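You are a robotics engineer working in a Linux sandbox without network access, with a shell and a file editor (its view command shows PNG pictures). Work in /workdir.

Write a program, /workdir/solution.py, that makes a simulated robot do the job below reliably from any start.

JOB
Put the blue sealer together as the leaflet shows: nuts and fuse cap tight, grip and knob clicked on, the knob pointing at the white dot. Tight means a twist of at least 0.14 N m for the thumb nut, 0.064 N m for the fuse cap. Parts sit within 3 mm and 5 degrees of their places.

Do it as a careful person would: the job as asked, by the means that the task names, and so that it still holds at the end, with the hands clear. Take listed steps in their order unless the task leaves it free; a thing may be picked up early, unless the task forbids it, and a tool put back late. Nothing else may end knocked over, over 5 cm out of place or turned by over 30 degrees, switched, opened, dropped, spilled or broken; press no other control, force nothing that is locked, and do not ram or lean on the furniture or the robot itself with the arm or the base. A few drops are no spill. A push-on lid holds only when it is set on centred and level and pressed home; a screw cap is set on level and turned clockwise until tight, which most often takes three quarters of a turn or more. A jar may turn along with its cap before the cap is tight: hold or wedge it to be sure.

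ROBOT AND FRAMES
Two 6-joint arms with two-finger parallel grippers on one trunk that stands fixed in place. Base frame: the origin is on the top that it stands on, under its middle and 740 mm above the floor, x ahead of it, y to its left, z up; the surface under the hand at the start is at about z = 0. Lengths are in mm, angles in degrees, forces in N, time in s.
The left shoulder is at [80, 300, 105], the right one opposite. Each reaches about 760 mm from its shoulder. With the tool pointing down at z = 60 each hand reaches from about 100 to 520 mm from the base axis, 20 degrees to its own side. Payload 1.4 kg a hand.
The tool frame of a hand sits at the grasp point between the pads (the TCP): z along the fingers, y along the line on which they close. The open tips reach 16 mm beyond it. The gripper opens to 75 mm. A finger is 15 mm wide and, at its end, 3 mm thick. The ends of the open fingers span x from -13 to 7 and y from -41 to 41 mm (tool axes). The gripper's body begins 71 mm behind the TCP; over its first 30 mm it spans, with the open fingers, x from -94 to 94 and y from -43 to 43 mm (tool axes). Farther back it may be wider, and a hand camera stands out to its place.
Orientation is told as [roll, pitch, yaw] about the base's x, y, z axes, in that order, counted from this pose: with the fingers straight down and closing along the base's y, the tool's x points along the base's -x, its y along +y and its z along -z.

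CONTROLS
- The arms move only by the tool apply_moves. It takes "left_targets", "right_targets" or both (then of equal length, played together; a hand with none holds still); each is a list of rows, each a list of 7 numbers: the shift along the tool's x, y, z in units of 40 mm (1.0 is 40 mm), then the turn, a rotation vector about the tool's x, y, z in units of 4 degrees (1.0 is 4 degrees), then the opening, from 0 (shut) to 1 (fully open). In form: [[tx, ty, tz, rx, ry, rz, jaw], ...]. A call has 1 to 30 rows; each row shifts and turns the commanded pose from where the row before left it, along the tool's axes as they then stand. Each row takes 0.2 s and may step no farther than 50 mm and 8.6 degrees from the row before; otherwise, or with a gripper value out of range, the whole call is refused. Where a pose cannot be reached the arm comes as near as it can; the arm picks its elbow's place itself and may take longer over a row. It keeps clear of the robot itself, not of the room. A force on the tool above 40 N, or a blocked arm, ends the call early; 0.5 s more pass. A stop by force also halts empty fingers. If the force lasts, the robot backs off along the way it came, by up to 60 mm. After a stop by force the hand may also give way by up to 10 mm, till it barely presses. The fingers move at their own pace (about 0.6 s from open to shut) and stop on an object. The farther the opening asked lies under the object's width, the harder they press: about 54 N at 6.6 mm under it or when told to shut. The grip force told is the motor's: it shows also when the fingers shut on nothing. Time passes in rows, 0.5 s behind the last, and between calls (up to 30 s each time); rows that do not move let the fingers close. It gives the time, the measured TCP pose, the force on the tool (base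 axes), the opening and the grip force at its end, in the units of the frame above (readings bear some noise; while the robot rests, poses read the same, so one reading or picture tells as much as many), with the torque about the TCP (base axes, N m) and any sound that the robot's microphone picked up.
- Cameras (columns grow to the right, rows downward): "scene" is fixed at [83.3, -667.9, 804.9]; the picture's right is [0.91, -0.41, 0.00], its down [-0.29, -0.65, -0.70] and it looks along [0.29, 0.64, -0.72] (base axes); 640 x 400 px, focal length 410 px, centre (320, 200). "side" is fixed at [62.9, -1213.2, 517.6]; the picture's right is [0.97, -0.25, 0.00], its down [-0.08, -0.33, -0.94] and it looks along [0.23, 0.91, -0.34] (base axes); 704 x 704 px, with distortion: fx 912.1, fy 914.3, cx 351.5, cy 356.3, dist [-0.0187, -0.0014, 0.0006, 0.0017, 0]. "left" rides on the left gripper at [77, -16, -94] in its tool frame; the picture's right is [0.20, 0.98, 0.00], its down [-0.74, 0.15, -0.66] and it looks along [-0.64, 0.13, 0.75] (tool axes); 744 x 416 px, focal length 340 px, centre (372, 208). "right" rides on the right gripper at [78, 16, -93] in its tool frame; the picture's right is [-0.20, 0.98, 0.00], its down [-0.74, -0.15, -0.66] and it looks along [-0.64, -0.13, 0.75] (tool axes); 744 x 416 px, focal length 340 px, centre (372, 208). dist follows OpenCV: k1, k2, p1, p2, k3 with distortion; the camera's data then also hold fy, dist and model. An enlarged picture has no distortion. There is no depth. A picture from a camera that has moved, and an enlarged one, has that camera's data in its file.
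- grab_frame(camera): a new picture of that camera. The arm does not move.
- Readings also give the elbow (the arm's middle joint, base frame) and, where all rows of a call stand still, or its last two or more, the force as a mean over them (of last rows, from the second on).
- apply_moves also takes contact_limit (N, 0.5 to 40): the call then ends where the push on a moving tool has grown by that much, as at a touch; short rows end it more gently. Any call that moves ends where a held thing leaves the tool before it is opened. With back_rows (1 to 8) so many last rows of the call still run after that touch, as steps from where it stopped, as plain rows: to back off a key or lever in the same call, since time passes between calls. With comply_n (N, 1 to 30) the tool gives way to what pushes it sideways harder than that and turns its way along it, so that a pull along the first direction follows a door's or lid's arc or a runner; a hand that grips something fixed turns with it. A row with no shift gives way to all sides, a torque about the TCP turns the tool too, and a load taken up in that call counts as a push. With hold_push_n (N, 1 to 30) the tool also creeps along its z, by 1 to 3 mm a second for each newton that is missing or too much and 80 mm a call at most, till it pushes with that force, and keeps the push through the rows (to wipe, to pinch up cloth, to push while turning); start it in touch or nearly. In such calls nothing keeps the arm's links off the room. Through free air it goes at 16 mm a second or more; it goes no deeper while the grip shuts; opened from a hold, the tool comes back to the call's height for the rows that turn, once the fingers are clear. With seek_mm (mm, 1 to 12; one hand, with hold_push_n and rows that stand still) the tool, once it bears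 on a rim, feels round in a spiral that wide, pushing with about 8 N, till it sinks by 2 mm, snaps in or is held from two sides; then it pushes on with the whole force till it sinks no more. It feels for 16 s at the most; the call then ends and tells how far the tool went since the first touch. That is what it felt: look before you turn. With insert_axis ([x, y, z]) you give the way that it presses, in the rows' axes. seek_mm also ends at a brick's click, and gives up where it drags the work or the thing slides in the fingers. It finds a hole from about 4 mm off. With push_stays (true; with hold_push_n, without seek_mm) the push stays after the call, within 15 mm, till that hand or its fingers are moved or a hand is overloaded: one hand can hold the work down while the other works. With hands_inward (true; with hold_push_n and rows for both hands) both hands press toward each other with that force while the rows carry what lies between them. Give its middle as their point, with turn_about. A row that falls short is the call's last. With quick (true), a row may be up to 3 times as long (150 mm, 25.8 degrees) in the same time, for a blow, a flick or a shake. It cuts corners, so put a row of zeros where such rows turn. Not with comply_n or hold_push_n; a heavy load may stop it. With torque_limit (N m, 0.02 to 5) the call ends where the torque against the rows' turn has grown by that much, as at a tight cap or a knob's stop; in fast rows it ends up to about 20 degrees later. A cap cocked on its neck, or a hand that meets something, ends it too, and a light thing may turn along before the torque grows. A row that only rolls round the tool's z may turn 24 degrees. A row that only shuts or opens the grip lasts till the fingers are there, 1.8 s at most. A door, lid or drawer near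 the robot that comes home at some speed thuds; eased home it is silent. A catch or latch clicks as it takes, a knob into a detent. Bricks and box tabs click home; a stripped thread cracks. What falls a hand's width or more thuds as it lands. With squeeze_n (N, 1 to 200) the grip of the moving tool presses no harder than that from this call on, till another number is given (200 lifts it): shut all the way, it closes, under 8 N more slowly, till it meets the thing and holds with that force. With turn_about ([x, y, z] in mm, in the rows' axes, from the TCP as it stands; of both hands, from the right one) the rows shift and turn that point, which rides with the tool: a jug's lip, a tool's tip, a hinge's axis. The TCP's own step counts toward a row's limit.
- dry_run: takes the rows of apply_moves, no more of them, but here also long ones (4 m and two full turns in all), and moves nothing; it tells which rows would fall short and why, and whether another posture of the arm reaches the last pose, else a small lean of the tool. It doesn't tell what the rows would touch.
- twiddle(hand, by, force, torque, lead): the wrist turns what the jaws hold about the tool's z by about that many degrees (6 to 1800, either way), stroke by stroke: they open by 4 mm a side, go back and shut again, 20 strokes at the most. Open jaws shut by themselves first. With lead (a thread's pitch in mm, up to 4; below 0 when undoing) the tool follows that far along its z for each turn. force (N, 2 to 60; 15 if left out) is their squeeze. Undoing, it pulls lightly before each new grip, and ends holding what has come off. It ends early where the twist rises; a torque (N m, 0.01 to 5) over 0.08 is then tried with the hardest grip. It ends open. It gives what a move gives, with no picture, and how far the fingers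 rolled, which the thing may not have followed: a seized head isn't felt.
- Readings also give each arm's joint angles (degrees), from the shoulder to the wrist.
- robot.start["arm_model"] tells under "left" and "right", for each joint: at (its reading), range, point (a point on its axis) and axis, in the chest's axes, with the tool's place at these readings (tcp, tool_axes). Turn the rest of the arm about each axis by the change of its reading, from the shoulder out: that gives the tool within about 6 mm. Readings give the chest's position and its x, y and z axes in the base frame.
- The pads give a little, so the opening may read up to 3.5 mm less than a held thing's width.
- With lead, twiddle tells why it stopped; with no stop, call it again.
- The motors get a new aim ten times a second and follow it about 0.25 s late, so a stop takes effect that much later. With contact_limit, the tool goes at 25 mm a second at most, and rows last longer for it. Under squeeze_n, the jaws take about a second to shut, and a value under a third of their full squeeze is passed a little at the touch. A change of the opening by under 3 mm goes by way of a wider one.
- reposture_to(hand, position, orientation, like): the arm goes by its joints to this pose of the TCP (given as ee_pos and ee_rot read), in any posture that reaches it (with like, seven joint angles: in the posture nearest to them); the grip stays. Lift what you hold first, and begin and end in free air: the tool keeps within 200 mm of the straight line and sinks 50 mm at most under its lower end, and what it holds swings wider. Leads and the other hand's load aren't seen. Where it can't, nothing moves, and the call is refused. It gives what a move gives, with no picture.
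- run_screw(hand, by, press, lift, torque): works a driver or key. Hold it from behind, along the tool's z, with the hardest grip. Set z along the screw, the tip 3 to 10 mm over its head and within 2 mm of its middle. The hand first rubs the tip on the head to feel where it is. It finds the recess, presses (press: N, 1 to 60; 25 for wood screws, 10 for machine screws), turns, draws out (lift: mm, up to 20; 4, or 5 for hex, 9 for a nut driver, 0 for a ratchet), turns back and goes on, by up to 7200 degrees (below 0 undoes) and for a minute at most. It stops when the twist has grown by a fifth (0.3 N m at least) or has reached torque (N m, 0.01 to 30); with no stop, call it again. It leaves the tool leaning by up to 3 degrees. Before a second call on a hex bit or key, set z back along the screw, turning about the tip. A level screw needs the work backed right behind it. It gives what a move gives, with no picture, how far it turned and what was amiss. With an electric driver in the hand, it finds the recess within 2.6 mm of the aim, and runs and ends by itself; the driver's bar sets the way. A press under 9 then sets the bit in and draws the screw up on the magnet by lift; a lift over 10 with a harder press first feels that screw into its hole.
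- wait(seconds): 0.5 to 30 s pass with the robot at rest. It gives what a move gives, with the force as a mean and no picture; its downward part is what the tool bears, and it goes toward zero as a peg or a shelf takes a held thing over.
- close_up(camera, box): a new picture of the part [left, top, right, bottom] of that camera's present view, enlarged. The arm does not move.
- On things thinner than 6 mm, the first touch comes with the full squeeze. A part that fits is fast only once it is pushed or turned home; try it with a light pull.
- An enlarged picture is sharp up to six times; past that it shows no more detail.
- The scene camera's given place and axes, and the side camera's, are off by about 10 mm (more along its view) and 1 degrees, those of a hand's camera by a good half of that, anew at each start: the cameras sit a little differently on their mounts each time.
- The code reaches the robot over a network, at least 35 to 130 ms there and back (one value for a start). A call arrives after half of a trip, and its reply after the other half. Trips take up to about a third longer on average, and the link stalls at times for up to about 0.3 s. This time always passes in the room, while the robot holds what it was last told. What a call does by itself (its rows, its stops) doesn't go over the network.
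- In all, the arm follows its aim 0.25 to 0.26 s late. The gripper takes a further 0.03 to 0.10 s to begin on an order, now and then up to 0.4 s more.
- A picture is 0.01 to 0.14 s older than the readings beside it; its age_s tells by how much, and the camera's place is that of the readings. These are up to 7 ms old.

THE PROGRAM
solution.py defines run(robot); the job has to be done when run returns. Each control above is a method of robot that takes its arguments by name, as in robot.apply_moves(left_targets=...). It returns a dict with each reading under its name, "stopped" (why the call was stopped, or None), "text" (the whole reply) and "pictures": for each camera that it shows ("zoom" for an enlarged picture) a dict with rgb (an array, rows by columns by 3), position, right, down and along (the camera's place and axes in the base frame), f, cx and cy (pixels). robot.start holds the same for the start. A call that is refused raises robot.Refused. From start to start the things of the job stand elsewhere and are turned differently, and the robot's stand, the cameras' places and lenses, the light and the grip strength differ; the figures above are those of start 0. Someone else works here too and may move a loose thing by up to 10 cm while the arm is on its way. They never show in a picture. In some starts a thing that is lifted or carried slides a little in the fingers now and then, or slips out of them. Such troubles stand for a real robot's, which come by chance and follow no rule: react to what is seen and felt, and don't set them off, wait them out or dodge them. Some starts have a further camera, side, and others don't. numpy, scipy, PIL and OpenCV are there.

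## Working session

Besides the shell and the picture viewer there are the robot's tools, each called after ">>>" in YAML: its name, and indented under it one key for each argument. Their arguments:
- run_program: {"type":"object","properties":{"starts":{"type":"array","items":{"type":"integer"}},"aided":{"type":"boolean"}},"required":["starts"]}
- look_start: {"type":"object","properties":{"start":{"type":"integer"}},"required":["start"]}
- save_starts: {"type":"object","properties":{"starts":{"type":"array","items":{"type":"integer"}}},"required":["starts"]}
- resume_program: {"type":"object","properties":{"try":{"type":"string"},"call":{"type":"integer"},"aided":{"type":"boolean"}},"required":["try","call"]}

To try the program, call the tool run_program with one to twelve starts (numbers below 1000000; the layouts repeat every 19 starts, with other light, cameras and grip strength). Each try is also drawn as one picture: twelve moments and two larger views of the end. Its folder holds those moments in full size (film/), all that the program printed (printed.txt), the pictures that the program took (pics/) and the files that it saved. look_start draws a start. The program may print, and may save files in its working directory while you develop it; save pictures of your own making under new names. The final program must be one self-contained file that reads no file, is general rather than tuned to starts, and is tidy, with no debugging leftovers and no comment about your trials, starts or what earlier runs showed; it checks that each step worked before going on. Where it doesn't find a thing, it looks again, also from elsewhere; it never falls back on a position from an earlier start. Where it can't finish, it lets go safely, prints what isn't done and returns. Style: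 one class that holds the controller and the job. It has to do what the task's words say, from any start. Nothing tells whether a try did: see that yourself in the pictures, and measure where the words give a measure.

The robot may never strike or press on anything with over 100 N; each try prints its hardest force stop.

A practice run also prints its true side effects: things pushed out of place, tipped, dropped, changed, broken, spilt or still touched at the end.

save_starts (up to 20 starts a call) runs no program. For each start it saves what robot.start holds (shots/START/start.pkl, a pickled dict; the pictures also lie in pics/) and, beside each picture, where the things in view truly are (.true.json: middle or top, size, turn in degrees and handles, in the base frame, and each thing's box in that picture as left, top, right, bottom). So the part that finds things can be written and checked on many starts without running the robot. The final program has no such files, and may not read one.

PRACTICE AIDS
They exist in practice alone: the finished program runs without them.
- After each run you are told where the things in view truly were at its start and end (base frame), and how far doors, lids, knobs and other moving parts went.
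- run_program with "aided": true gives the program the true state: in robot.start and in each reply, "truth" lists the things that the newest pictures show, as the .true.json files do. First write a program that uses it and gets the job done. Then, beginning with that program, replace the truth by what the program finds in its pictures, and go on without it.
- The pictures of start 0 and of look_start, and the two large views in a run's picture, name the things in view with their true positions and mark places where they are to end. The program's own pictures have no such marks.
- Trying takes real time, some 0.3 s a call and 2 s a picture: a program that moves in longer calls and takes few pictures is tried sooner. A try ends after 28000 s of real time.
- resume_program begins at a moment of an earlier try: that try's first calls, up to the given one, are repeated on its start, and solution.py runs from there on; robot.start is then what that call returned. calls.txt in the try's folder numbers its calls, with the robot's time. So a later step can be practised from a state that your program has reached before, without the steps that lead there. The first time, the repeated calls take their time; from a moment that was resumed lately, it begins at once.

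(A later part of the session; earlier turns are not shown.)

```bash
cd /workdir; cat src/g_handle.py
```

```text
    # -------- handling

    def surroundings(self, kind, pose, margin):
        return apply(pose, grid(*np.transpose([kind.low - margin, kind.high + margin])))

    def open_for(self, hand, posture, openings, enough, without=()):
        """Chooses the widest of some openings that leaves the hand room enough in a posture, else the roomiest."""
        openings = np.minimum(openings, FULL_OPENING)
        self.jaw[hand] = openings[self.clearance(hand, [posture] * len(openings), openings, (), without).clip(None, enough).argmax()]

    def approach(self, hand, part, pose, grasp):
        """Brings the open hand in front of a part."""
        posture = self.posture(hand, pose @ part.kind.grasps[grasp] @ shift(z=-45))
        self.open_for(hand, posture, part.kind.widths[grasp] + np.arange(40, 7, -8), 8)
        self.go(hand, posture)

    def enclose(self, hand, part, pose, grasp):
        """Brings the open fingers round a part."""
        kind, tool = part.kind, pose @ part.kind.grasps[grasp]
        self.open_for(hand, self.posture(hand, tool), kind.widths[grasp] + np.arange(14, 5, -2), 3, [part])
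        tips, back = apply(kind.grasps[grasp], TIP * UP)[0], -kind.grasps[grasp][:3, Z]
        deep = np.clip((np.where(back > 0, kind.high - tips, tips - kind.low) / abs(back).clip(1e-3)).min() + 4, 7, 22)
        self.glide(hand, tool @ shift(z=-deep - 10), pace=8)
        self.arrive(hand, tool @ shift(z=-deep), 1.3)
        self.glide(hand, tool, pace=2.5)

    def feel_table(self, hand, part):
        """The table's height beside a part that the fingers are round, as their tips feel it, if they can get there."""
        tool, tips = self.tool(hand), grid((-4.7, 3.8), (self.jaw[hand] / 2 + 1) * np.array([-1, 1]), [TIP])
        height = apply(tool, tips)[:, Z].min()
        if height > 13 or self.clearance(hand, self.posture(hand, shift(z=2 - height) @ tool), self.jaw[hand], (), [part])[0] < 0.3:
            return None
        self.glide(hand, shift(z=-height - 7) @ tool, pace=2.5)
        return apply(self.tool(hand), tips)[:, Z].min()

    def clasp(self, hand, part, pose, grasp):
        """Shuts the fingers on a part and checks that they have it."""
        kind = part.kind
        self.grip(hand, 0, squeeze_n=kind.squeeze)
        self.note("gripped", kind.name, self.opening(hand), step_between(pose @ kind.grasps[grasp], self.tool(hand)))
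        if not max(kind.widths[grasp] - 4.5, 1) < self.opening(hand) < kind.widths[grasp] + 4:
            raise Setback(f"the {kind.name} was not caught")
        part.pose, part.grasp, part.in_hand = None, grasp, between_pads(inverse(self.tool(hand)) @ pose, kind.squared[grasp])
        self.load[hand] = part

    def take(self, hand, part, pose, grasp):
        """Takes hold of a part where it lies."""
        kind, part.pose = part.kind, pose
        self.park(OTHER[hand])
        self.approach(hand, part, pose, grasp)
        view = self.look(hand, self.surroundings(kind, pose, 14))
        pose, score = self.refind(view, part, 7)
        self.note("before", kind.name, score, step_between(part.pose, pose), view.n, pose)
        if score < (0.25 if kind is not FUSE else 0.1):
            raise Setback(f"the {kind.name} is not where it was")
        part.pose = pose
        self.enclose(hand, part, pose, grasp)
        bottom = extent(kind.bodies, pose)[0][Z]
        table = self.feel_table(hand, part) if bottom < 4 else None
        self.note("table", table, bottom)
        if table is not None:
            sight = place_of(view.camera) - part.middle()
            pose = shift(*sight * (min(table, 6) - bottom) / sight[Z]) @ pose
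            self.enclose(hand, part, pose, grasp)
        self.clasp(hand, part, pose, grasp)

    def lift(self, hand):
        self.glide(hand, shift(z=16) @ self.tool(hand))
        self.glide(hand, shift(z=26) @ self.tool(hand), pace=10)

    def hand_over(self, hand, passing):
        """Passes a hand's load to the other hand."""
        taker, part = OTHER[hand], self.load[hand]
        self.go(hand, passing.posture)
        self.approach(taker, part, self.tool(hand) @ part.in_hand @ passing.turned, passing.second)
        tool = self.tool(hand)
        points = np.vstack([self.surroundings(part.kind, tool @ part.in_hand, 12), apply(tool, grid((-30, 10), (-30, 30), [-20]))])
        mine, theirs = ([self.look(who), self.look(who, points)] for who in (hand, taker))
        bodies = hand_bodies(self.opening(hand)) + placed(part.kind.bodies, part.in_hand, True)
        bare = [SimpleNamespace(**{**vars(view), "blockers": view.blockers[:2]}) for view in theirs]
        seen = search(bare[:1], bodies, tool, grid(*[spaced(12, 1.5)] * 3, [0], [0], [0]), 2.5)[0]
        seen, score = fit(bare, bodies, tool, (6, 6, 6, 1, 1, 1), 8, seen)
        self.note("passing", part.kind.name, score, step_between(tool, seen), [v.n for v in mine + theirs], tool, seen, part.in_hand, self.opening(hand))
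        for view in theirs:
            view.camera = tool @ inverse(seen) @ view.camera
        self.sight_load(hand, mine + theirs)
        pose = seen @ part.in_hand @ passing.turned
        self.enclose(taker, part, pose, passing.second)
        self.clasp(taker, part, pose, passing.second)
        self.load[hand] = None
        self.back_off(hand)
        self.park(hand)

    def sight_base(self, hand, points):
        """A whole picture, one enlarged round some points, and the base's pose as they show it."""
        views = [self.look(hand), self.look(hand, points)]
        loads = [(part.kind.bodies, self.tool(holder) @ part.in_hand, 2.0) for holder, part in self.load.items() if part is not None]
        seen = [SimpleNamespace(**{**vars(view), "blockers": view.blockers + loads}) for view in views]
        guess, slack = levelled(self.base, BASE_HEIGHT), (12, 12, 5, 0.8, 0.8, 3)
        pose = search(seen[:1], self.sealer, self.base, steps_round(self.base, seen[0], spaced(12, 1), spaced(4, 4), yaw=spaced(3, 1.5)), 1.5)[0]
        pose = fit(seen[:1], self.sealer, guess, slack, 6, pose)[0]
        pose, score = fit(seen, self.sealer, guess, slack, 5, pose)
        self.note("base", score, step_between(guess, pose), views[0].n, pose)
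        if score < 0.3:
            raise Setback("the base was not made out")
        return views, pose

    def observe(self, hand, points, watched=True):
        """Pictures of work on the base from the working hand and from the other, brought into line by the base."""
        views, self.base = self.sight_base(hand, points)
        if watched:
            more, base = self.sight_base(OTHER[hand], points)
            for view in more:
                view.camera = self.base @ inverse(base) @ view.camera
            views += more
        for view in views:
            view.blockers = view.blockers + [(self.sealer, self.base, -0.5)]
        return views

    def watch(self, hand, kind, pose, across=True):
        """Sends a hand to where its camera sees a part from above, or from another side than the other hand's does."""
        points = apply(pose, grid(np.linspace(kind.low[X], kind.high[X], 5), [0], [kind.high[Z]]))
        eye = place_of(self.tool(OTHER[hand]) @ self.mount[OTHER[hand]]) if across else None
        self.jaw[hand] = FULL_OPENING
        self.go(hand, self.vantage(hand, np.vstack([points, points - 15 * UP]), (200, 400) if across else (170, 260), eye=eye)[0])

    def gather(self, kind, pose):
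        """Sends both hands to look at a place on the base, and tells the one that looks from above."""
        hand = self.nearest(place_of(pose))
        self.park(OTHER[hand])
        self.watch(hand, kind, pose, False)
        self.watch(OTHER[hand], kind, pose)
        return hand

    def sight_part(self, views, kind, guess, trials, slack, axes):
        """Fits a part to pairs of whole and enlarged pictures: near a guess or, if that is clearly better,
        near the best of some trial motions, which are tried in turns."""
        pose = guess
        for motions in trials:
            pose = search(views[1::2], kind.bodies, pose, step_between(pose, motions @ pose), 3)[0]
        fits = [fit(views if kind.long else views[1::2], kind.bodies, guess, slack, 6, start, axes) for start in (guess, pose)]
        pose, score = fits[fits[1][1] > fits[0][1] + 0.03]
        return pointed(views[1], pose) if kind is KNOB and pose[Z, Z] > 0.9 else pose, score

    def sight_load(self, hand, views):
        """Brings up to date how a part sits in the hand."""
        part, tool = self.load[hand], self.tool(hand)
        kind, pinch = part.kind, tool @ PINCH
        guess = tool @ between_pads(part.in_hand, kind.squared[part.grasp])
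        x, z, tilt = grid(spaced(7.2, 0.8), spaced(6.4, 0.8), spaced(12, 1.5)).T
        slack, axes = ((3, 1.2, 2, 0.05, 2, 1.5), guess) if kind.long else ((3, 1, 2, 0.3, 2, 0.3), tool)
        pose, score = self.sight_part(views, kind, guess, [pinch @ shift(x, 0, z) @ turn(Y, tilt) @ inverse(pinch)], slack, axes)
        self.note("load", kind.name, score, step_between(pinch, pose @ inverse(guess) @ pinch), [v.n for v in views], pose, self.base, [likeness(v, kind.bodies, pose) for v in views[1::2]])
        if score > 0.4:
            part.in_hand = inverse(tool) @ pose

    def tool_for(self, hand, goal, lift):
        """The tool's pose that holds its load `lift` short of a goal on the base."""
        part = self.load[hand]
        return self.base @ shift(*lift * part.kind.way) @ goal @ inverse(part.in_hand)

    def misses(self, kind, pose, goal):
        """How far a part's ends are from their places at most: along the way that it comes, and across it."""
        gaps = apply(inverse(self.base) @ pose, kind.ends) - apply(goal, kind.ends)
        askew = 0.6 * abs(yaw_of(inverse(self.base @ goal) @ pose)) if kind is KNOB else 0
        return (gaps @ kind.way).max(), max(length(np.cross(gaps, kind.way)).max(), askew)

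    def at_place(self, kind, middle, goal):
        """Whether a part with its middle there is in its place, or partly so."""
        gap = apply(inverse(self.base), middle)[0] - apply(goal, kind.middle)[0]
        return gap @ kind.way < kind.entry + 2 and length(np.cross(gap, kind.way)) < 7

    def measure(self, hand, goal):
        """Looks at the load and the base, and tells how the load misses its goal."""
        part = self.load[hand]
        points = [self.surroundings(part.kind, pose, 8) for pose in (self.base @ goal, self.tool(hand) @ part.in_hand)]
        self.sight_load(hand, self.observe(hand, np.vstack(points)))
        self.note("misses", *self.misses(part.kind, self.tool(hand) @ part.in_hand, goal), step_between(self.base @ goal, self.tool(hand) @ part.in_hand))
        return self.misses(part.kind, self.tool(hand) @ part.in_hand, goal)

    def inspect(self, hand, part, goal, watched=True):
        """Looks how a part that has been let go misses its goal."""
        kind, place = part.kind, self.base @ goal
        self.grip(hand, FULL_OPENING)
        views = self.observe(hand, self.surroundings(kind, place, 14), watched)
        place = self.base @ goal
        lift, x, y, yaw = grid(np.arange(-2, kind.entry + 2), spaced(4 * watched * (not kind.long), 1), spaced(4 * watched, 1),
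                               spaced(600 / kind.high[X] * kind.long, 70 / kind.high[X])).T
        trials = [self.base @ shift(*np.outer(lift, kind.way).T) @ goal @ shift(x, y) @ turn(Z, yaw) @ inverse(place),
                  place @ shift(spaced(12 * kind.long, 0.7)) @ inverse(place)]
        slack = (3, 3, 4, 2 - 1.5 * kind.long, 2, 4) if watched else (0.3, 0.3, 4, 1, 1, 4)
        part.pose, score = self.sight_part(views, kind, place, trials, slack, place)
        self.note("inspect", kind.name, score, step_between(place, part.pose), [v.n for v in views], part.pose, self.base, [likeness(v, kind.bodies, part.pose) for v in views[1::2]])
        if score < 0.3:
            part.lose()
            raise Setback(f"the {kind.name} is not to be seen in its place")
        return self.misses(kind, part.pose, goal)

    def back_off(self, hand):
        """Opens the fingers a little and draws them back."""
        self.grip(hand, self.opening(hand) + 9)
        self.glide(hand, self.tool(hand) @ shift(z=-14), pace=3)
        self.glide(hand, self.tool(hand) @ shift(z=-28), pace=10)

    def let_go(self, hand):
        part, self.load[hand] = self.load[hand], None
        part.pose, part.in_hand = self.tool(hand) @ part.in_hand, None
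        self.back_off(hand)

    def set_down(self, hand, pose):
        """Stands the load on the table."""
        part = self.load[hand]
        tool = pose @ inverse(part.in_hand)
        self.go(hand, self.posture(hand, shift(z=28) @ tool))
        self.glide(hand, shift(z=-3) @ tool)
        self.let_go(hand)
        part.pose = pose

    def put_away(self, hand):
        """Sets the load down wherever that is easy, upright if it can be."""
        part = self.load[hand]
        self.park(OTHER[hand])
        for rest in part.kind.rests:
            poses = self.resting_places(part, rest)[:, None] @ part.kind.turns
            far = length(place_of(poses) - place_of(self.tool(hand))) / 300
            costs = self.rate(hand, poses @ inverse(part.in_hand), far, self.opening(hand) + 9, np.outer([1.5, 28], UP), part)
            if np.isfinite(costs).any():
                return self.set_down(hand, poses[np.unravel_index(costs.argmin(), costs.shape)])
        raise Setback(f"there is no place for the {part.kind.name}")

    def rub(self, part, spots, moves):
        """Sets the shut fingertips on the handiest of some spots on a part and slides them through some moves."""
        yaw, tilt, lean = grid(np.arange(0, 360, 30), spaced(50, 10), spaced(45, 15)).T
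        tools = shift(*spots.T)[:, None] @ turn(Z, yaw) @ turn(Y, tilt) @ turn(X, lean) @ DOWN @ shift(z=-TIP)
        lifts = np.array([3 * UP, moves[-1] + 3 * UP, 25 * UP])
        costs = {hand: self.rate(hand, tools, np.arange(len(spots))[:, None] / 2, 0, lifts, part) for hand in SIDES}
        hand = min(SIDES, key=lambda hand: costs[hand].min())
        if not np.isfinite(costs[hand]).any():
            raise Setback(f"the {part.kind.name} can't be reached")
        tool = tools[np.unravel_index(costs[hand].argmin(), costs[hand].shape)]
        self.park(OTHER[hand])
        self.jaw[hand] = FULL_OPENING / 2
        self.go(hand, self.posture(hand, shift(z=25) @ tool @ shift(z=-20)))
        before = part.pose
        part.pose = self.refind(self.look(hand, self.surroundings(part.kind, before, 14)), part, 7)[0]
        tool = shift(*place_of(part.pose) - place_of(before)) @ tool
        self.jaw[hand] = 0
        self.glide(hand, shift(z=20) @ tool, pace=8)
        self.arrive(hand, shift(z=12) @ tool, 1.3)
        self.glide(hand, *shift(*(np.vstack([0 * UP, moves]) - 7 * UP).T) @ tool, pace=2.5)
        self.glide(hand, shift(z=25) @ self.tool(hand), pace=6)

    def drag(self, part):
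        """Slides a part that no hand can take toward where there is more room and the reach is shorter."""
        kind, angles = part.kind, np.arange(16) * np.pi / 8
        moves = 55 * np.c_[np.cos(angles), np.sin(angles), 0 * angles]
        points = apply(part.pose, kind.balls[:, :3]) + np.multiply.outer([0.2, 0.6, 1], moves)[:, :, None]
        room = self.gaps(points, 0, [part], floor=False).min(2).clip(None, 45).sum(0)
        reach = np.min([abs(length(part.middle() + moves - place_of(root)) - 300).clip(100) for root in self.roots.values()], 0)
        move = moves[(room - reach + self.random.random(16) * 8 * self.setbacks).argmax()]
        spots = apply(part.pose, kind.middle + np.outer([0, -0.3, 0.3, -0.6, 0.6][:1 + 4 * kind.long], (kind.high - kind.middle) * (1, 0, 0)))
        self.rub(part, spots + (extent(kind.bodies[:1], part.pose)[1][Z] - part.middle()[Z]) * UP, [move])
        part.pose = shift(*move) @ part.pose
        part.lose()

    def fetch(self, kind, goal, part=None):
        """Gets a part into a hand in a grasp that suits its goal. Tells the hand and how the part is to be turned there."""
        for _ in range(7):
            parts = self.locate(kind) if part is None or part.pose is None else [part]
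            plan = self.plan(parts, goal)
            part = parts[0] if plan is None else plan.part
            there = self.at_place(kind, part.middle(), goal)
            if not there:
                if not self.examine(part, self.nearest(part.middle()) if plan is None else plan.hand):
                    continue
                plan = self.plan([part], goal)
            if plan is None:
                self.drag(part)
                continue
            self.note("plan", kind.name, plan.hand, plan.cost, plan.final, plan.passing is not None, -(plan.start @ kind.grasps[plan.grasp])[2, 2], kind.rough[plan.grasp])
            hand, end = plan.hand, inverse(self.base) @ plan.end
            self.take(hand, part, plan.start, plan.grasp)
            if not (there and plan.final):
                self.lift(hand)
            if plan.passing is not None:
                self.hand_over(hand, plan.passing)
                hand = OTHER[hand]
            if plan.final:
                return hand, end
            if plan.passing is None:
                self.set_down(hand, plan.end)
            else:
                self.put_away(hand)
        raise Setback(f"the {kind.name} could not be taken in a way that suits its place")
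```

```bash
cd /workdir; cat src/h_fit.py
```

```text
    # -------- fitting

    def line_up(self, hand, goal):
        """Brings the load just in front of its place, and tells how far."""
        part = self.load[hand]
        for attempt in range(3):
            self.arrive(hand, self.tool_for(hand, goal, part.kind.entry + 3), 0.8, apply(part.in_hand, part.kind.balls[:, :3]))
            short, aside = self.measure(hand, goal)
            if aside < 1 + 0.3 * attempt:
                break
        return short

    def wiggle(self, hand, tool, middle, way, arm=np.inf):
        """Feels round in a spiral about a pose of the tool, across a way and, with an `arm`, turning about `middle`."""
        count = np.arange(1, 29)
        size = np.interp(count, [0, 22, 28], [1, 4.5, 0])
        first = unit(np.cross(way, (1, 0, 0)))
        across = np.outer(size * np.cos(0.8 * count), first) + np.outer(size * np.sin(0.8 * count), np.cross(way, first))
        tools = shift(*(middle + across).T) @ turn(Z, np.degrees(size * np.sin(0.5 * count) / arm)) @ shift(*-middle) @ tool
        self.steer(hand, [self.posture(hand, pose) for pose in (*tools, tool)])

    def advance(self, hand, goal, short):
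        """Moves the load in, a little at a time, and feels round where it is held up. Tells whether it got in."""
        part, snags, snagged = self.load[hand], 0, False
        kind, way = part.kind, self.base[:3, :3] @ part.kind.way
        while snags < 3:
            depth = max(min(short, kind.entry + 3) - (6 if snagged else 10), kind.drop - 1.5)
            self.glide(hand, self.tool_for(hand, goal, depth), pace=2)
            if snagged:
                self.wiggle(hand, self.tool_for(hand, goal, depth), place_of(self.base @ goal), way, 100 if kind.long and way[Z] > 0.5 else np.inf)
            before, (short, aside) = short, self.measure(hand, goal)
            if part.clicked or short < min(kind.entry - 1.6, kind.drop + kind.play + 0.8) and aside < 2.5:
                return True
            snagged = short > before - 2.5 or short > depth + 4
            snags += snagged
        return False

    def insert(self, hand, goal):
        """Brings the load into its place, as far as it is to be held."""
        part = self.load[hand]
        kind = part.kind
        if not self.at_place(kind, apply(self.tool(hand) @ part.in_hand, kind.middle)[0], goal):
            self.go(hand, self.posture(hand, shift(z=16) @ self.tool_for(hand, goal, kind.entry + 5)))
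        self.watch(OTHER[hand], kind, self.base @ shift(*(kind.entry + 3) * kind.way) @ goal)
        short = self.measure(hand, goal)[0]
        for _ in range(3):
            if short > kind.entry - 1.6:
                short = self.line_up(hand, goal)
            if self.advance(hand, goal, short):
                return self.glide(hand, self.tool_for(hand, goal, kind.drop - 1.5), pace=2.5)
            short = kind.entry + 6
            self.glide(hand, self.tool_for(hand, goal, short))
        raise Setback(f"the {kind.name} does not go in")

    def press(self, hand, goal):
        """Presses the load down on its place till it clicks, or with about 30 N."""
        part, tool = self.load[hand], self.tool_for(hand, goal, 0)
        for depth in range(5, 80, 5):
            if part.clicked or self.reply[hand + "_wrist_force"][Z] > 30 or (tool - self.tool(hand))[Z, 3] > 8:
                break
            if self.lead(hand, [self.posture(hand, shift(z=-depth) @ tool)] * 2):
                break
            self.note("press", depth, np.array(self.reply[hand + "_wrist_force"]), step_between(tool, self.tool(hand)), self.reply.get("heard"))
        self.steer(hand, [self.posture(hand, self.tool(hand))] * 2)

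    def strokes(self, axis, width):
        """The hand, and the tool's poses about an upright axis, for the longest and straightest stroke clockwise."""
        yaws, found = np.arange(360, -360, -7.5), []
        for hand in SIDES:
            x, y, _ = place_of(axis) - place_of(self.roots[hand])
            radial = shift(*place_of(axis)) @ turn(Z, np.degrees(np.arctan2(y, x)))
            for outward, tilt in grid([0, 5, 10, 15], [0, -10, 10, -20, 20, -30, 30]):
                tools = radial @ turn(Y, -outward) @ turn(Z, yaws) @ turn(Y, tilt) @ DOWN @ shift(z=4 - TIP)
                free = np.isfinite(self.toil(hand, tools, 8 * UP))
                if free.any():
                    free[free] = self.clearance(hand, joints_for(self.roots[hand], tools[free]), width + 10, (), self.parts, PARKED) > 0
                    run = max(np.split(np.arange(len(yaws)), np.flatnonzero(np.diff(free)) + 1), key=lambda run: free[run].sum())
                    found.append((free[run].sum() / (1 + (outward / 8) ** 2 + (tilt / 20) ** 2), hand, tools[run]))
        worth, hand, tools = max(found, key=lambda option: option[0], default=(0, None, None))
        if not worth or len(tools) < 6:
            raise Setback("there is no room to turn the hand")
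        return hand, tools

    def screw(self, part, goal):
        """Screws a part down, stroke by stroke with a light grip, then tightens it with the hardest."""
        kind = part.kind
        head = shift(z=kind.high[Z] - 3.5)
        hand, tools = self.strokes(self.base @ goal @ head, kind.width)
        tools = inverse(self.base) @ tools
        self.note("strokes", hand, len(tools), np.degrees(np.arccos(-tools[[0, -1], 2, 2].clip(-1, 1))))
        self.park(OTHER[hand])
        at, self.jaw[hand] = len(tools) // 2, kind.width + 11
        self.go(hand, self.posture(hand, self.base @ shift(z=kind.drop + 32) @ tools[at]))
        lift = self.inspect(hand, part, goal, False)[0]
        self.jaw[hand] = kind.width + 11
        self.glide(hand, self.base @ shift(z=lift + 22) @ tools[at], pace=10)
        self.arrive(hand, self.base @ shift(z=lift + 10) @ tools[at], 1.3)
        self.glide(hand, self.base @ shift(z=lift) @ tools[at])
        for _ in range(int(3200 / 7.5 / (len(tools) - 1)) + 3):
            postures = np.array([self.posture(hand, tool) for tool in self.base @ shift(z=lift) @ tools])
            self.steer(hand, [*postures[at:0:-3], postures[0]], quick=True)
            self.sag[hand] += (postures[0] - self.joints(hand)) / 2
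            self.grip(hand, 0, squeeze_n=10)
            if abs(self.opening(hand) - kind.width) > 3:
                raise Setback(f"the fingers lost the {kind.name}")
            stopped = self.lead(hand, [*postures[3:-1:3], postures[-1]], torque_limit=0.1 if kind.twist > 0.1 else 0.06, quick=True)
            at = abs(postures[:, 5] - self.joints(hand)[5]).argmin()
            self.note("stroke", at, self.reply[hand + "_torque"][Z], self.opening(hand), apply(inverse(self.base @ goal) @ self.tool(hand), [(0, 0, TIP)])[0], stopped and stopped[20:60], self.reply.get("heard"))
            lift = max(0.0, lift - at * 7.5 / 360 * 0.8)
            self.grip(hand, kind.width + 11)
            if stopped and "torque" in stopped:
                self.steer(hand, [*postures[at:0:-3], postures[0]], quick=True)
                tight = self.tighten(hand, postures, kind.twist)
                at = abs(postures[:, 5] - self.joints(hand)[5]).argmin()
                if tight:
                    self.back_off(hand)
                    return hand
                self.grip(hand, kind.width + 11)
        raise Setback(f"the {kind.name} does not get tight")

    def tighten(self, hand, postures, twist):
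        """Turns on in small steps till the readings, which include the wrist's friction, show well over a twist."""
        self.grip(hand, 0, squeeze_n=200)
        twists, wanted = [0.0], 0.07 + 1.6 * twist
        for share in np.arange(0.3, min(len(postures) - 1, 64 * twist), 2 * twist):
            posture = postures[int(share)] + share % 1 * (postures[int(share) + 1] - postures[int(share)])
            self.steer(hand, [posture] * 2)
            twists.append(self.reply[hand + "_torque"][Z])
            if np.mean(twists[-2:]) > wanted or twists[-1] > 1.3 * wanted:
                self.note("tight", np.round(twists, 2).tolist(), self.reply.get("heard"))
                return True
        self.note("not tight", np.round(twists, 2).tolist())
        return False

    # -------- the steps

    def find_peg(self, goal):
        """The palm grip's place on the pressure arm, which has some play on its hinge."""
        hand = self.gather(GRIP, self.base @ goal @ shift(z=-16))
        views = self.observe(hand, self.surroundings(GRIP, self.base @ goal @ shift(z=-10), 25))
        for view in views:
            view.blockers = view.blockers[:-1]
        arm = self.base @ goal @ inverse(PEG)
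        hinge = arm @ shift(132, 0, 11)
        yaw, pitch = grid(spaced(2.5, 0.15), spaced(1.2, 0.15)).T
        pose, score = self.sight_part(views, LEVER, arm, [hinge @ turn(Z, yaw) @ turn(Y, pitch) @ inverse(hinge)], (1, 3, 2, 0.3, 0.6, 1.2), arm)
        self.note("inspect", LEVER.name, score, step_between(arm, pose), [v.n for v in views], pose, self.base, [likeness(v, LEVER.bodies, pose) for v in views[1::2]])
        if score < 0.3:
            raise Setback("the peg was not made out")
        return shift(*place_of(inverse(self.base) @ pose @ PEG))

    def sits(self, part, short, aside):
        """Whether a part that misses its goal by so much sits as it should before any screwing."""
        kind, allowance = part.kind, min(0.25 * self.setbacks, 1)
        clicked = part.clicked or not kind.clicks or self.setbacks > 2
        return clicked and short < kind.play + (kind.drop if kind.twist else 0) + allowance and aside < 2.2 + allowance

    def rub_in(self, part, goal):
        """Works a clamp strip that lies on its dowels down onto them, since the fingers can't grasp it there."""
        spot = (40 * np.sign((part.pose[:3, X] @ UP) or 1), 0, part.kind.high[Z])
        spots = apply(part.pose, [spot])
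        size, angle = np.linspace(0, 4, 16), np.arange(16) * 1.2
        move = (apply(self.base @ goal, [spot]) - spots) * (1, 1, 0)
        self.rub(part, spots, np.vstack([move + np.c_[size * np.cos(angle), size * np.sin(angle), 0 * size], move]))

    def install(self, kind, goal):
        """Does one step of the leaflet and checks it. An earlier attempt may have left the part at its place."""
        if kind is GRIP:
            goal = self.find_peg(goal)
        part = next((part for part in self.parts if part.kind is kind and part.middle() is not None and self.at_place(kind, part.middle(), goal)), None)
        if part is None or not self.sits(part, *self.inspect(self.gather(kind, self.base @ goal), part, goal)):
            if kind is STRIP and part is not None and self.setbacks % 3:
                self.rub_in(part, goal)
                hand = self.gather(kind, self.base @ goal)
            else:
                hand, goal = self.fetch(kind, goal, part)
                part = self.load[hand]
                self.insert(hand, goal)
                if kind.clicks:
                    self.press(hand, goal)
                self.let_go(hand)
            if not self.sits(part, *self.inspect(hand, part, goal)):
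                raise Setback(f"the {kind.name} does not sit right")
        if kind.twist:
            self.screw(part, goal)
        self.parts.remove(part)
        self.sealer = self.sealer + placed(kind.bodies, goal)

    def recover(self, goal):
        """Brings both hands into free air, and empty, after a setback."""
        for hand in sorted(SIDES, key=lambda hand: self.load[hand] is not None):
            part = self.load[hand]
            if part is None:
                if self.clearance(hand, self.joints(hand), self.opening(hand))[0] < 8:
                    self.back_off(hand)
            elif part.clicked:
                self.let_go(hand)
            else:
                if self.at_place(part.kind, apply(self.tool(hand) @ part.in_hand, part.kind.middle)[0], goal):
                    self.glide(hand, shift(*self.base[:3, :3] @ part.kind.way * (part.kind.entry + 6)) @ self.tool(hand))
                if self.clearance(hand, self.joints(hand), self.opening(hand), self.load_balls(hand))[0] < 8:
                    self.glide(hand, shift(z=25) @ self.tool(hand))
                self.put_away(hand)

    def persist(self, action, goal, tries):
        """Tries an action again and again till it works, and tells whether it did."""
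        for self.setbacks in range(tries):
            try:
                if self.setbacks:
                    self.recover(goal)
                action()
                return True
            except (Setback, ValueError) as setback:
                print(f"Setback: {setback}")
                self.note("setback", repr(setback))
        return False

    def clear_away(self, goal):
        self.recover(goal)
        for hand in SIDES:
            self.jaw[hand] = FULL_OPENING
            self.park(hand)

    def assemble(self):
        """Does the whole job, or as much of it as can be done in the leaflet's order."""
        done, goal = 0, SAME
        if self.persist(self.calibrate, goal, 3) and self.persist(self.survey, goal, 3):
            for kind, goal in STEPS:
                if not self.persist(lambda: self.install(kind, goal), goal, 12):
                    break
                done += 1
        self.persist(lambda: self.clear_away(goal), goal, 4)
        left = ", ".join(kind.name for kind, _ in STEPS[done:])
        print(f"Not done: {left}." if left else "The sealer is put together.")


def run(robot):
    SealerAssembly(robot).assemble()
```

```bash
cd /workdir/dev; for f in build.py mk.sh harness.py fake.py p1.py n.py u.py x8.py ed.py mkcache.py; do echo "=== $f"; cat $f; done; ls /workdir /workdir/dev/cache
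```

```text
=== build.py
import glob,sys
src=''.join(open(f).read() for f in sorted(glob.glob('/workdir/src/[a-y]_*.py')))
open('/workdir/dev/lib.py','w').write(src)
if len(sys.argv)>1:
    open('/workdir/solution.py','w').write(src if sys.argv[1]=='final' else src+'\n\n'+open(sys.argv[1]).read())
=== mk.sh
cd /workdir/dev; cat harness.py "$@" > /tmp/x.py; python build.py /tmp/x.py; python -m py_compile /workdir/solution.py
=== harness.py
import pickle, time, traceback
np.set_printoptions(precision=1, suppress=True, linewidth=170)
class Tap:
    def __init__(s, robot): s.robot = robot; s.start = robot.start; s.Refused = robot.Refused; s.n = 0; s.log = []; s.spent = {}
    def __getattr__(s, name):
        def f(**k):
            t = time.time(); r = getattr(s.robot, name)(**k); s.n += 1
            s.spent[name] = s.spent.get(name, 0) + time.time() - t
            s.log.append((name, k, {a: b for a, b in r.items() if a not in ('pictures',)}))
            return r
        return f
def packed(v):
    w = SimpleNamespace(**vars(v))
    if w.rgb.ndim == 3: w.rgb = cv2.imencode('.jpg', v.rgb, [cv2.IMWRITE_JPEG_QUALITY, 96, cv2.IMWRITE_JPEG_SAMPLING_FACTOR, cv2.IMWRITE_JPEG_SAMPLING_FACTOR_444])[1]
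    return w
class Dev(SealerAssembly):
    views = []; notes = []
    def look(s, *a, **k):
        v = super().look(*a, **k); s.views.append(v); v.n = s.robot.n
        if len(s.views) > 9 and not any(s.views[-9] is w for w in s.survey_views): s.views[-9] = packed(s.views[-9])
        return v
    def note(s, *w): s.notes.append((s.robot.n, s.reply['time'], *w))
    def dump(s):
        out = [packed(v) for v in s.views]
        pickle.dump(dict(notes=s.notes, fixtures=s.fixtures, limits=s.limits, parts=[(p.kind.name, p.pose) for p in s.parts], views=out, log=s.robot.log, offsets=s.offsets, roots=s.roots, mount=s.mount, base=s.base, start={k: v for k, v in s.robot.start.items()}), open('dev.pkl', 'wb'))
SHARED = {k.name: k for k, _ in STEPS} | dict(BOARD=BOARD, LEAFLET=LEAFLET)
class Pk(pickle.Pickler):
    def persistent_id(s, o): return next((n for n, k in SHARED.items() if k is o), None)
class Un(pickle.Unpickler):
    def persistent_load(s, n): return SHARED[n]
def checkpoint(s, **more):
    d = {k: v for k, v in vars(s).items() if k not in ('robot', 'survey_views', 'parts', 'load')}
    d['parts'] = [vars(p) for p in s.parts]; d['load'] = {h: None if p is None else s.parts.index(p) for h, p in s.load.items()}
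    d['reply'] = {k: v for k, v in s.reply.items() if k != 'pictures'}
    Pk(open(f'state{s.robot.n}.pkl', 'wb')).dump((d, {**s.robot.start, 'pictures': {h: s.robot.start['pictures'][h] for h in SIDES}}, more, s.robot.n)); s.note('checkpoint', s.robot.n)
def restore(robot):
    import glob
    for f in sorted(glob.glob('/workdir/runs/*/state*.pkl'))[::-1]:
        d, start, more, n = Un(open(f, 'rb')).load()
        if all(abs(np.subtract(d['reply'][h + '_ee_pos'], robot.start[h + '_ee_pos'])).max() < 6 for h in SIDES) and abs(d['reply']['time'] - robot.start['time']) < 20: break
    else: raise SystemError('no state')
    tap = Tap(robot); tap.start = start; tap.n = n; s = Dev(tap); vars(s).update(d); s.parts = [Part(**p) for p in d['parts']]
    s.load = {h: None if i is None else s.parts[i] for h, i in d['load'].items()}; s.more = more; s.reply = robot.start; return s
def run(robot):
    s = restore(robot) if robot.start['time'] > 1 else Dev(Tap(robot)); t = time.time()
    try: experiment(s)
    except Exception: traceback.print_exc()
    print('sim', round(s.reply['time']), 'cpu', round(time.process_time()), 'real', round(time.time() - t), {k: round(v) for k, v in s.robot.spent.items()}, 'calls', s.robot.n)
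    s.dump()
def cached(s):
    import glob
    for f in sorted(glob.glob('/workdir/dev/cache/*.pkl')):
        D = pickle.load(open(f, 'rb'))
        if D['key'] == list(s.robot.start['left_ee_pos']) + list(s.robot.start['right_ee_pos']): break
    else:
        s.calibrate(); s.survey(); return
    for hand in SIDES: s.play(hand, [shift(z=25) @ s.aim[hand]]); s.park(hand)
    s.offsets, s.mount, s.roots, s.base, s.limits = D['offsets'], D['mount'], D['roots'], D['base'], D['limits']; s.limits[0, 2] = 0
    s.fixtures = [({2: LEAFLET, 6: BOARD}[n], p) for n, p in D['fixtures']]; s.first_mount = dict(s.mount)
    for p, (n, pose) in zip(s.parts, D['parts']): p.pose = pose
=== fake.py
"""kinematic stand-in for smoke tests: python fake.py START  (runs /workdir/solution.py)"""
import sys,pickle,runpy,os,numpy as np,cv2
from scipy.spatial import ConvexHull
sys.path.insert(0,'/workdir/dev')
from lib import *
from p1 import ideal
from u import start
COL={'blue':(30,80,160),'unblue':(90,90,90),'brass':(170,120,30),'red':(170,50,30),'black':(18,18,18),'white':(235,235,230),'any':(190,190,195),None:(30,30,30)}
def faces(b):
    if not hasattr(b,'F'):
        c=b.middle+(b.corners-b.middle)*(b.half/np.maximum(b.half-b.soft,1e-3));H=ConvexHull(c);b.F=(c,H.equations)
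    return b.F
class Fake:
    class Refused(Exception): pass
    def __init__(s,i):
        s.w=ideal(i);s.start=dict(start(i));s.q={h:read_joints(s.start,h) for h in SIDES};s.aim={h:read_tool(s.start,h) for h in SIDES}
        s.jaw=dict.fromkeys(SIDES,75.);s.held=dict.fromkeys(SIDES);s.t=0;s.mount=dict(s.w.mount)
    def tool(s,h): return tool_at(ROOTS[h],s.q[h])
    def reply(s,**k):
        r=dict(time=s.t,stopped=None,text='',pictures={})
        for h in SIDES:
            T=s.tool(h);r[h+'_ee_pos']=place_of(T).tolist();r[h+'_ee_rot']=Rotation.from_matrix((T@DOWN)[:3,:3]).as_euler('xyz',degrees=True).tolist()
            r[h+'_grip_width']=s.jaw[h];r[h+'_grasp_force']=0;r[h+'_wrist_force']=[0,0,0];r[h+'_torque']=[0,0,0]
        return {**r,**k}
    def settle(s,p):
        for k,g in STEPS:
            if k is p.kind:
                G=s.w.base@g@k.turns;d=step_between(G,p.pose);j=np.argmin(length(d[:,3:]))
                if length(np.cross(place_of(inverse(s.w.base)@p.pose)-place_of(g),k.way))<4 and length(d[j,:3])<30: p.pose=G[j];return
        p.pose=levelled(p.pose,0)@p.kind.rests[-1]
    def apply_moves(s,left_targets=None,right_targets=None,**k):
        for h,rows in (('left',left_targets),('right',right_targets)):
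            for r in rows or []:
                st=np.array(r[:6])*[40,40,40,4,4,4]
                if len(rows)>30 or length(st[:3])>50*(1+2*('quick' in k)) or length(st[3:])>8.6*(1+2*('quick' in k)) or not 0<=r[6]<=1: raise s.Refused('row')
                s.aim[h]=s.aim[h]@nudge(st);c=joints_for(ROOTS[h],s.aim[h]);s.t+=.2
                if np.isfinite(c).all(): s.q[h]=np.clip(s.q[h],c-FRICTION,c+FRICTION)
                T=s.tool(h);j=r[6]*75
                if s.held[h]: s.held[h][0].pose=T@s.held[h][1]
                if s.held[h] and j>s.held[h][0].kind.width: s.settle(s.held[h][0]);s.held[h]=None
                if not s.held[h]:
                    s.jaw[h]=j
                    for p in s.w.parts:
                        l=apply(inverse(p.pose)@T,[[0,0,14]])[0]
                        if j<p.kind.width<=s.prev(h) and (l>p.kind.low-1).all() and (l<p.kind.high+1).all(): s.held[h]=(p,inverse(T)@p.pose);s.jaw[h]=p.kind.width-1
                setattr(s,'p'+h,s.jaw[h])
        s.t+=.5;r=s.reply();h='left' if left_targets else 'right'
        if 'torque_limit' in k:
            s.nt=getattr(s,'nt',0)+1
            if s.nt%2==0: r['stopped']='the torque grew';s.aim[h]=s.tool(h)
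        if s.held[h]:
            p=s.held[h][0];r[h+'_torque']=[0,0,.4]
            if any(kk is p.kind and length(place_of(s.w.base@g)-place_of(p.pose))<7 for kk,g in STEPS): r['heard']='click'
        return r
    def prev(s,h): return getattr(s,'p'+h,75)
    def twiddle(s,hand,**k):
        if s.held[hand]: s.settle(s.held[hand][0]);s.held[hand]=None
        s.jaw[hand]=30;s.t+=10;return s.reply(text='the twist rose',stopped=None)
    def wait(s,seconds): return s.reply()
    def grab_frame(s,camera): return s.reply(pictures={camera:s.render(camera,(0,0,744,416))})
    def close_up(s,camera,box): return s.reply(pictures={'zoom':s.render(camera,box)})
    def render(s,h,box):
        p=s.start['pictures'][h];z=744/(box[2]-box[0]);f=p['f']*z;cx,cy=(p['cx']-box[0])*z,(p['cy']-box[1])*z
        cam=s.tool(h)@s.mount[h];im=np.full((416,744,3),110,np.float32);zb=np.full((416,744),1e9,np.float32)
        things=[(BASE,s.w.base),(hand_bodies(s.jaw[h]),s.tool(h))]+[(b[:1] if b is LEAFLET else b,q) for b,q in s.w.fixtures]+[(q.kind.bodies,q.pose) for q in s.w.parts]+[(WALL,shift(0,s.w.limits[1,1]))]
        for bodies,pose in things:
            L=inverse(cam)@pose;B=inverse(L)
            for b in bodies:
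                c,eq=faces(b);P=apply(L,c)
                if P[:,2].max()<5: continue
                uv=P[:,:2]/P[:,2:].clip(1)*f+[cx-.5,cy-.5];lo=np.floor(uv.min(0)).clip(0,[744,416]).astype(int);hi=np.ceil(uv.max(0)+1).clip(0,[744,416]).astype(int)
                if (hi<=lo).any(): continue
                v,u=np.mgrid[lo[1]:hi[1],lo[0]:hi[0]];R=np.float32(np.stack([(u-cx+.5)/f,(v-cy+.5)/f,u*0+1],-1)@B[:3,:3].T);E=np.unique(eq.round(5),axis=0)
                ent=np.zeros(u.shape,np.float32);lea=ent+1e8;sh=ent+1
                for e in E:
                    sl=R@np.float32(e[:3]);cut=np.float32(-(e[:3]@B[:3,3]+e[3]))/np.where(abs(sl)<1e-9,np.float32(1e-9),sl);m=(sl<0)&(cut>ent)
                    ent=np.where(m,cut,ent);sh=np.where(m,np.float32(.7+.3*(pose[:3,:3]@e[:3])@[.3,.2,.93]),sh);lea=np.where(sl>0,np.minimum(lea,cut),lea)
                Z_=zb[lo[1]:hi[1],lo[0]:hi[0]];m=(ent<lea)&(ent<Z_+.1)&(ent>0);Z_[m]=ent[m]
                col=COL[b.tint if b.half.min()>.1 or b.tint!='any' else bodies[0].tint] if not(b.tint=='any' and b.half.min()<.1 and b.half.max()<5) else (40,40,40)
                im[lo[1]:hi[1],lo[0]:hi[0]][m]=sh[m][:,None]*col
        return dict(rgb=cv2.GaussianBlur(im,(0,0),.7).astype(np.uint8),f=f,cx=cx,cy=cy)
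WALL=[box((0,900),(0,5),(0,300),'black')]
if __name__=='__main__':
    F=Fake(int(sys.argv[1]));os.makedirs('/tmp/fake'+sys.argv[1],exist_ok=True);os.chdir('/tmp/fake'+sys.argv[1]);M=runpy.run_path('/workdir/solution.py');G=M['run'].__globals__
    def cached(s):
        for hand in SIDES: s.park(hand) if s.play(hand,[shift(z=25)@s.aim[hand]]) is None else 0
        s.base,s.limits=F.w.base,F.w.limits;s.fixtures=[(G['LEAFLET'] if b is LEAFLET else G['BOARD'],p) for b,p in F.w.fixtures];s.first_mount=dict(s.mount)
        for p,q in zip(s.parts,F.w.parts): p.pose=q.pose
    if len(sys.argv)<3: G['cached']=cached
    M['run'](F)
=== p1.py
from u import *
def ideal(i):
    D=start(i)
    class R: start=D
    s=SealerAssembly(R);s.base=true_base(i);T=truth(i);by=s.base[1,3]
    s.limits=np.array([(-200,-600,0),(700,by+385,800.)])
    s.fixtures=[(LEAFLET,shift(510,by-10)@LEANING)]
    s.joints=lambda h:PARKED
    for p in s.parts:
        ts=[t for t in T if t['name']==p.kind.name]
        if not ts: continue
        t=ts[0];T.remove(t);k=p.kind;p.pose=shift(*t['centre'][:2])@turn(Z,t['yaw']+(90 if k is PIN else 0))@(shift(-25) if k is PIN else SAME)@k.rests[0]
        if k is PIN: p.pose=shift(z=t['centre'][2]-7)@p.pose
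        if k is ELEMENT: s.fixtures.append((BOARD,levelled(p.pose,0)@shift(0,-35)@turn(Z,0)))
    room=pickle.load(open("room.pkl","rb"))
    if i in room: l,w,b=room[i];s.fixtures=[(LEAFLET,l),(BOARD,b)];s.limits[1,1]=w
    b=s.board
    next(p for p in s.parts if p.kind is FUSE).pose=b@shift(-60,-30,8)
    return s
if __name__=='__main__':
  for i in map(int,sys.argv[1:]):
    s=ideal(i);out=[];t0=time.time()
    for kind,goal in STEPS:
        txt=kind.name.split()[-1]+':'
        for n in range(3):
            try: p=s.plan([p for p in s.parts if p.kind is kind],goal)
            except Setback as e: txt+='FAIL';p=None;break
            tool=p.start@p.grasp
            txt+=f"{p.hand[0]}{np.degrees(np.arccos(-tool[2,2].clip(-1,1))):.0f}/{p.cost:.0f} "
            if p.final: break
            p.part.pose=p.end
        s.parts.remove(p.part if p else [q for q in s.parts if q.kind is kind][0]);s.sealer=s.sealer+placed(kind.bodies,goal);out.append(txt.strip())
    print(i,round(time.time()-t0),' '.join(out))
=== n.py
from u import *
np.set_printoptions(precision=1)
def notes(D,a=0,b=1e9,skip=()):
    arr=[]
    for n in D['notes']:
        if not a<=n[0]<=b or n[2] in skip or n[2] in KINDS: continue
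        if n[2]=='arrive':
            if n[3]==0: arr.append('|')
            arr.append(f'{n[4]:.1f}');continue
        if arr: print('   arr',' '.join(arr));arr=[]
        if n[2]=='misses': print('    miss',np.round(n[3:5],1),n[5]);continue
        print(n[0],round(n[1]),*[(round(float(x),2) if isinstance(x,float) else [round(float(y),2) for y in x] if isinstance(x,list) else x) for x in n[2:] if not(isinstance(x,np.ndarray) and x.ndim>1 or isinstance(x,list) and isinstance(x[0],int) or x is None)])
KINDS={k.name:k for k,_ in STEPS}
def pic(D,n,scale=1,which=(1,3)):
    V={v.n:v for v in D['views']};poses=[x for x in n[4:] if isinstance(x,np.ndarray) and x.ndim==2]
    if n[2]=='before': return [overlay(V[n[6]],[(KINDS[n[3]].bodies,poses[0])],scale)]
    return [overlay(V[k],[(BASE,poses[1]),(KINDS[n[3]].bodies,poses[0])],scale) for j,k in enumerate(n[6]) if j in which]
def get(r,i): return load(f'/tmp/fake{i}') if r==0 else load([d for d in runs(r) if sno(d)==i][0])
def show(D,ns,name='s',scale=1,cols=2,which=(1,3)):
    sheet([im for n in D['notes'] if n[2] in('load','inspect','before') and n[0] in ns for im in pic(D,n,1,which)],cols,name,scale)

def calls(D,a,b,off=0):
    for i,(name,k,r) in enumerate(D['log'],1+off):
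        if a<=i<=b and name=='apply_moves':
            h='left' if 'left_targets' in k else 'right'
            print(i,h[0],len(k[h+'_targets']),r['time'],r[h+'_ee_pos'],r[h+'_ee_rot'],r[h+'_wrist_force'],r[h+'_grip_width'],r[h+'_grasp_force'],r.get('heard') or '',(r['stopped'] or '')[:70],[x for x in r if 'reach' in x] or '')
if __name__=='__main__':
    D=get(int(sys.argv[1]),int(sys.argv[2]));a,b=(map(int,sys.argv[3:5]) if len(sys.argv)>3 else (0,1e9));notes(D,a,b,('base',))
=== u.py
import glob,pickle,sys,time,json
import numpy as np,cv2
from PIL import Image
from lib import *
from util import last,run as rundir,pics,sheet
np.set_printoptions(precision=2,suppress=True,linewidth=170)
def campose(p):
    u,_,v=np.linalg.svd(np.array([p['right'],p['down'],p['along']]).T)
    M=shift(*p['position']);M[:3,:3]=u@v;return M
def overlay(view,items,scale=1,gamma=0.7):
    im=(255*(view.rgb/255)**gamma).astype(np.uint8)
    if scale!=1: im=cv2.resize(im,None,fx=scale,fy=scale,interpolation=cv2.INTER_CUBIC)
    for bodies,pose in items:
        o=outline(view,bodies,pose)
        if not len(o.points): continue
        g,s,_=match(trace(o,3),pose,0.8)
        for p,w in zip(o.pixels,s):
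            q=((p+.5)*scale-.5).round().astype(int)
            im[q[1]:q[1]+2,q[0]:q[0]+2]=(0,255,0) if w>.5 else (255,0,0)
    return im
def start(i): return pickle.load(open(f'/workdir/shots/{i}/start.pkl','rb'))
from scipy.spatial import cKDTree
def calibrate(make,par,free,groups,reach=(5,3,2.5),slack=(20,20,20,10,10,10),prior=2.0,show=True):
    """groups: list of [views,pose,guess]; make(par,key) with key=view.key (same within group unless split)"""
    par0=dict(par)
    for rc in reach:
        cache={}
        def models(key):
            if key not in cache: cache[key]=[make(par,key)]+[make({**par,k:par[k]+0.1},key) for k in free]
            return cache[key]
        H=np.eye(len(free))/prior**2;b=np.array([par0[k]-par[k] for k in free])/prior**2;sc=[];keep=[]
        for g in groups:
            rows=[]
            for v in g[0]:
                model,*alts=models(getattr(v,'key',None))
                o=outline(v,model,g[1])
                if not len(o.points): continue
                gap,sure,ch=match(trace(o,int(rc*1.5+1)),g[1],rc/2.5);J=np.zeros((len(gap),len(free)));eye=place_of(inverse(g[1])@v.camera)
                for k,alt in enumerate(alts):
                    for i in np.unique(o.owner):
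                        a,m=alt[i],model[i]
                        if a.planes.shape==m.planes.shape and np.allclose(a.planes,m.planes) and a.soft==m.soft: continue
                        sel=o.owner==i;P=edges_of(a,eye,v.focal,0.7)[0]
                        q=P[cKDTree(P).query(o.points[sel])[1]]
                        J[sel,k]=((project(v,apply(g[1],q))-o.pixels[sel])*o.normals[sel]).sum(1)/0.1
                rows.append((gap,sure*o.weights/4,ch,J,sure))
            gap,w,ch,J,su=(np.concatenate(x) for x in zip(*rows));sc.append(su.mean())
            K=np.diag(1/np.square(slack));A=np.linalg.inv(ch.T*w@ch+K);Bm=J.T*w@ch;c=ch.T@(w*gap)-K@step_between(g[2],g[1])
            H+=J.T*w@J-Bm@A@Bm.T;b+=J.T@(w*gap)-Bm@A@c;keep.append((A,Bm,c))
        d=np.linalg.solve(H,b)
        for g,(A,Bm,c) in zip(groups,keep): g[1]=g[1]@nudge(A@(c-Bm.T@d))
        for k,x in zip(free,d): par[k]+=x
    sd=np.sqrt(np.diag(np.linalg.inv(H)))
    if show: print(' '.join(f'{k}={par[k]:.2f}({s:.2f})' for k,s in zip(free,sd)));print('scores',np.round(sc,2))
    return par
def load(d):
    D=pickle.load(open(d+'/dev.pkl','rb'))
    for v in D['views']: v.rgb=cv2.imdecode(v.rgb,1)
    return D
def runs(*ns): return sorted([d for n in ns for d in rundir(n)],key=lambda d:int(d.split('start')[1]))
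def sno(d): return int(d.split('start')[1])
def truth(i):
    sys.path.insert(0,'/workdir');from truth_tab import things
    return things(i%19)
def true_base(i):
    t=[t for t in truth(i) if t['name']=='sealer base'][0];return shift(*t['centre'][:2])@turn(Z,t['yaw'])@shift(-20,24,50)
def survey(i):
    d,off,mount,roots,base=pickle.load(open('/workdir/dev/cal.pkl','rb'))[i];D=load(d)
    class R: start=D['start']
    s=SealerAssembly(R);s.offsets,s.mount,s.roots,s.base=off,mount,roots,base;V=D['views'][4:]
    for v in V:
        L=links(roots[v.hand],v.read+off[v.hand]);v.camera=L[6]@mount[v.hand];v.blockers=[(hand_bodies(75),L[6],1.5),(LINK_BODIES[1],L[1],0)]+v.blockers[2:]
    return s,V
def mosaic(V,z=0,area=((0,800),(-600,900)),sc=1.5):
    xs,ys=np.arange(*area[0],sc)[::-1],np.arange(*area[1],sc)[::-1];cells=grid(xs,ys,[z]).reshape(len(xs),len(ys),3);A=0;W=1e-30
    for v in V:
        c=cells[::4,::4];d=place_of(v.camera)-c;w=in_sight(v,c.reshape(-1,3)).reshape(c.shape[:2])*(unit(d)[...,2].clip(0))**12
        w=cv2.resize(cv2.erode(w,np.ones((2,2))),(len(ys),len(xs)))[...,None];A=A+w*sample(v.rgb,project(v,cells));W=W+w
    return (A/W).astype(np.uint8)
def revive(d):
    D=load(d)
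    class R: start=D['start']
    s=SealerAssembly(R);s.offsets,s.mount,s.roots,s.base,s.limits=D['offsets'],D['mount'],D['roots'],D['base'],D['limits'];s.first_mount=dict(s.mount)
    s.fixtures=[({2:LEAFLET,6:BOARD}.get(len(b),b),p) for b,p in D['fixtures']]
    for p,(n,pose) in zip(s.parts,D['parts']): p.pose=pose
    return s,D
=== x8.py
def experiment(s):
    cached(s)
    odd = s.robot.start['left_ee_pos'] in ODD
    for i in ((0,1,4,5,6,7) if not odd else (4,9,10,11,12,13,14)):
        kind,goal=STEPS[i]
        try: s.install(kind,goal)
        except Setback as e:
            print(kind.name,'SETBACK',e);s.note('setback',str(e))
            for h in SIDES:
                if s.load[h] is not None: s.let_go(h)
                else: s.grip(h,min(75,s.opening(h)+10));s.withdraw(h)
ODD = [[396.6, 295.7, 129.5], [396.5, 296.0, 129.1], [392.2, 295.5, 123.1]]
=== ed.py
def edit(name,*pairs):
    p='/workdir/src/'+name;s=open(p).read()
    for a,b in pairs:
        assert s.count(a)==1,(name,a[:70],s.count(a))
        s=s.replace(a,b)
    open(p,'w').write(s)
def between(name,a,b):
    s=open('/workdir/src/'+name).read();i=s.index(a);return s[i:s.index(b,i+1)] if b else s[i:]
=== mkcache.py
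from u import *
for d in runs(*map(int,sys.argv[1:])):
    D=load(d)
    if sum(p is not None for n,p in D['parts'])<14: continue
    C={k:D[k] for k in ('offsets','mount','roots','base','limits','parts')};C['fixtures']=[(len(b),p) for b,p in D['fixtures']]
    C['key']=list(D['start']['left_ee_pos'])+list(D['start']['right_ee_pos']);pickle.dump(C,open(f'cache/{sno(d)}.pkl','wb'));print(sno(d),end=' ')
/workdir:
__pycache__
dev
pics
runs
shots
solution.py
src
start0
truth_tab.py

/workdir/dev/cache:
0.pkl
10.pkl
12.pkl
13.pkl
15.pkl
16.pkl
17.pkl
2.pkl
3.pkl
5.pkl
8.pkl
```

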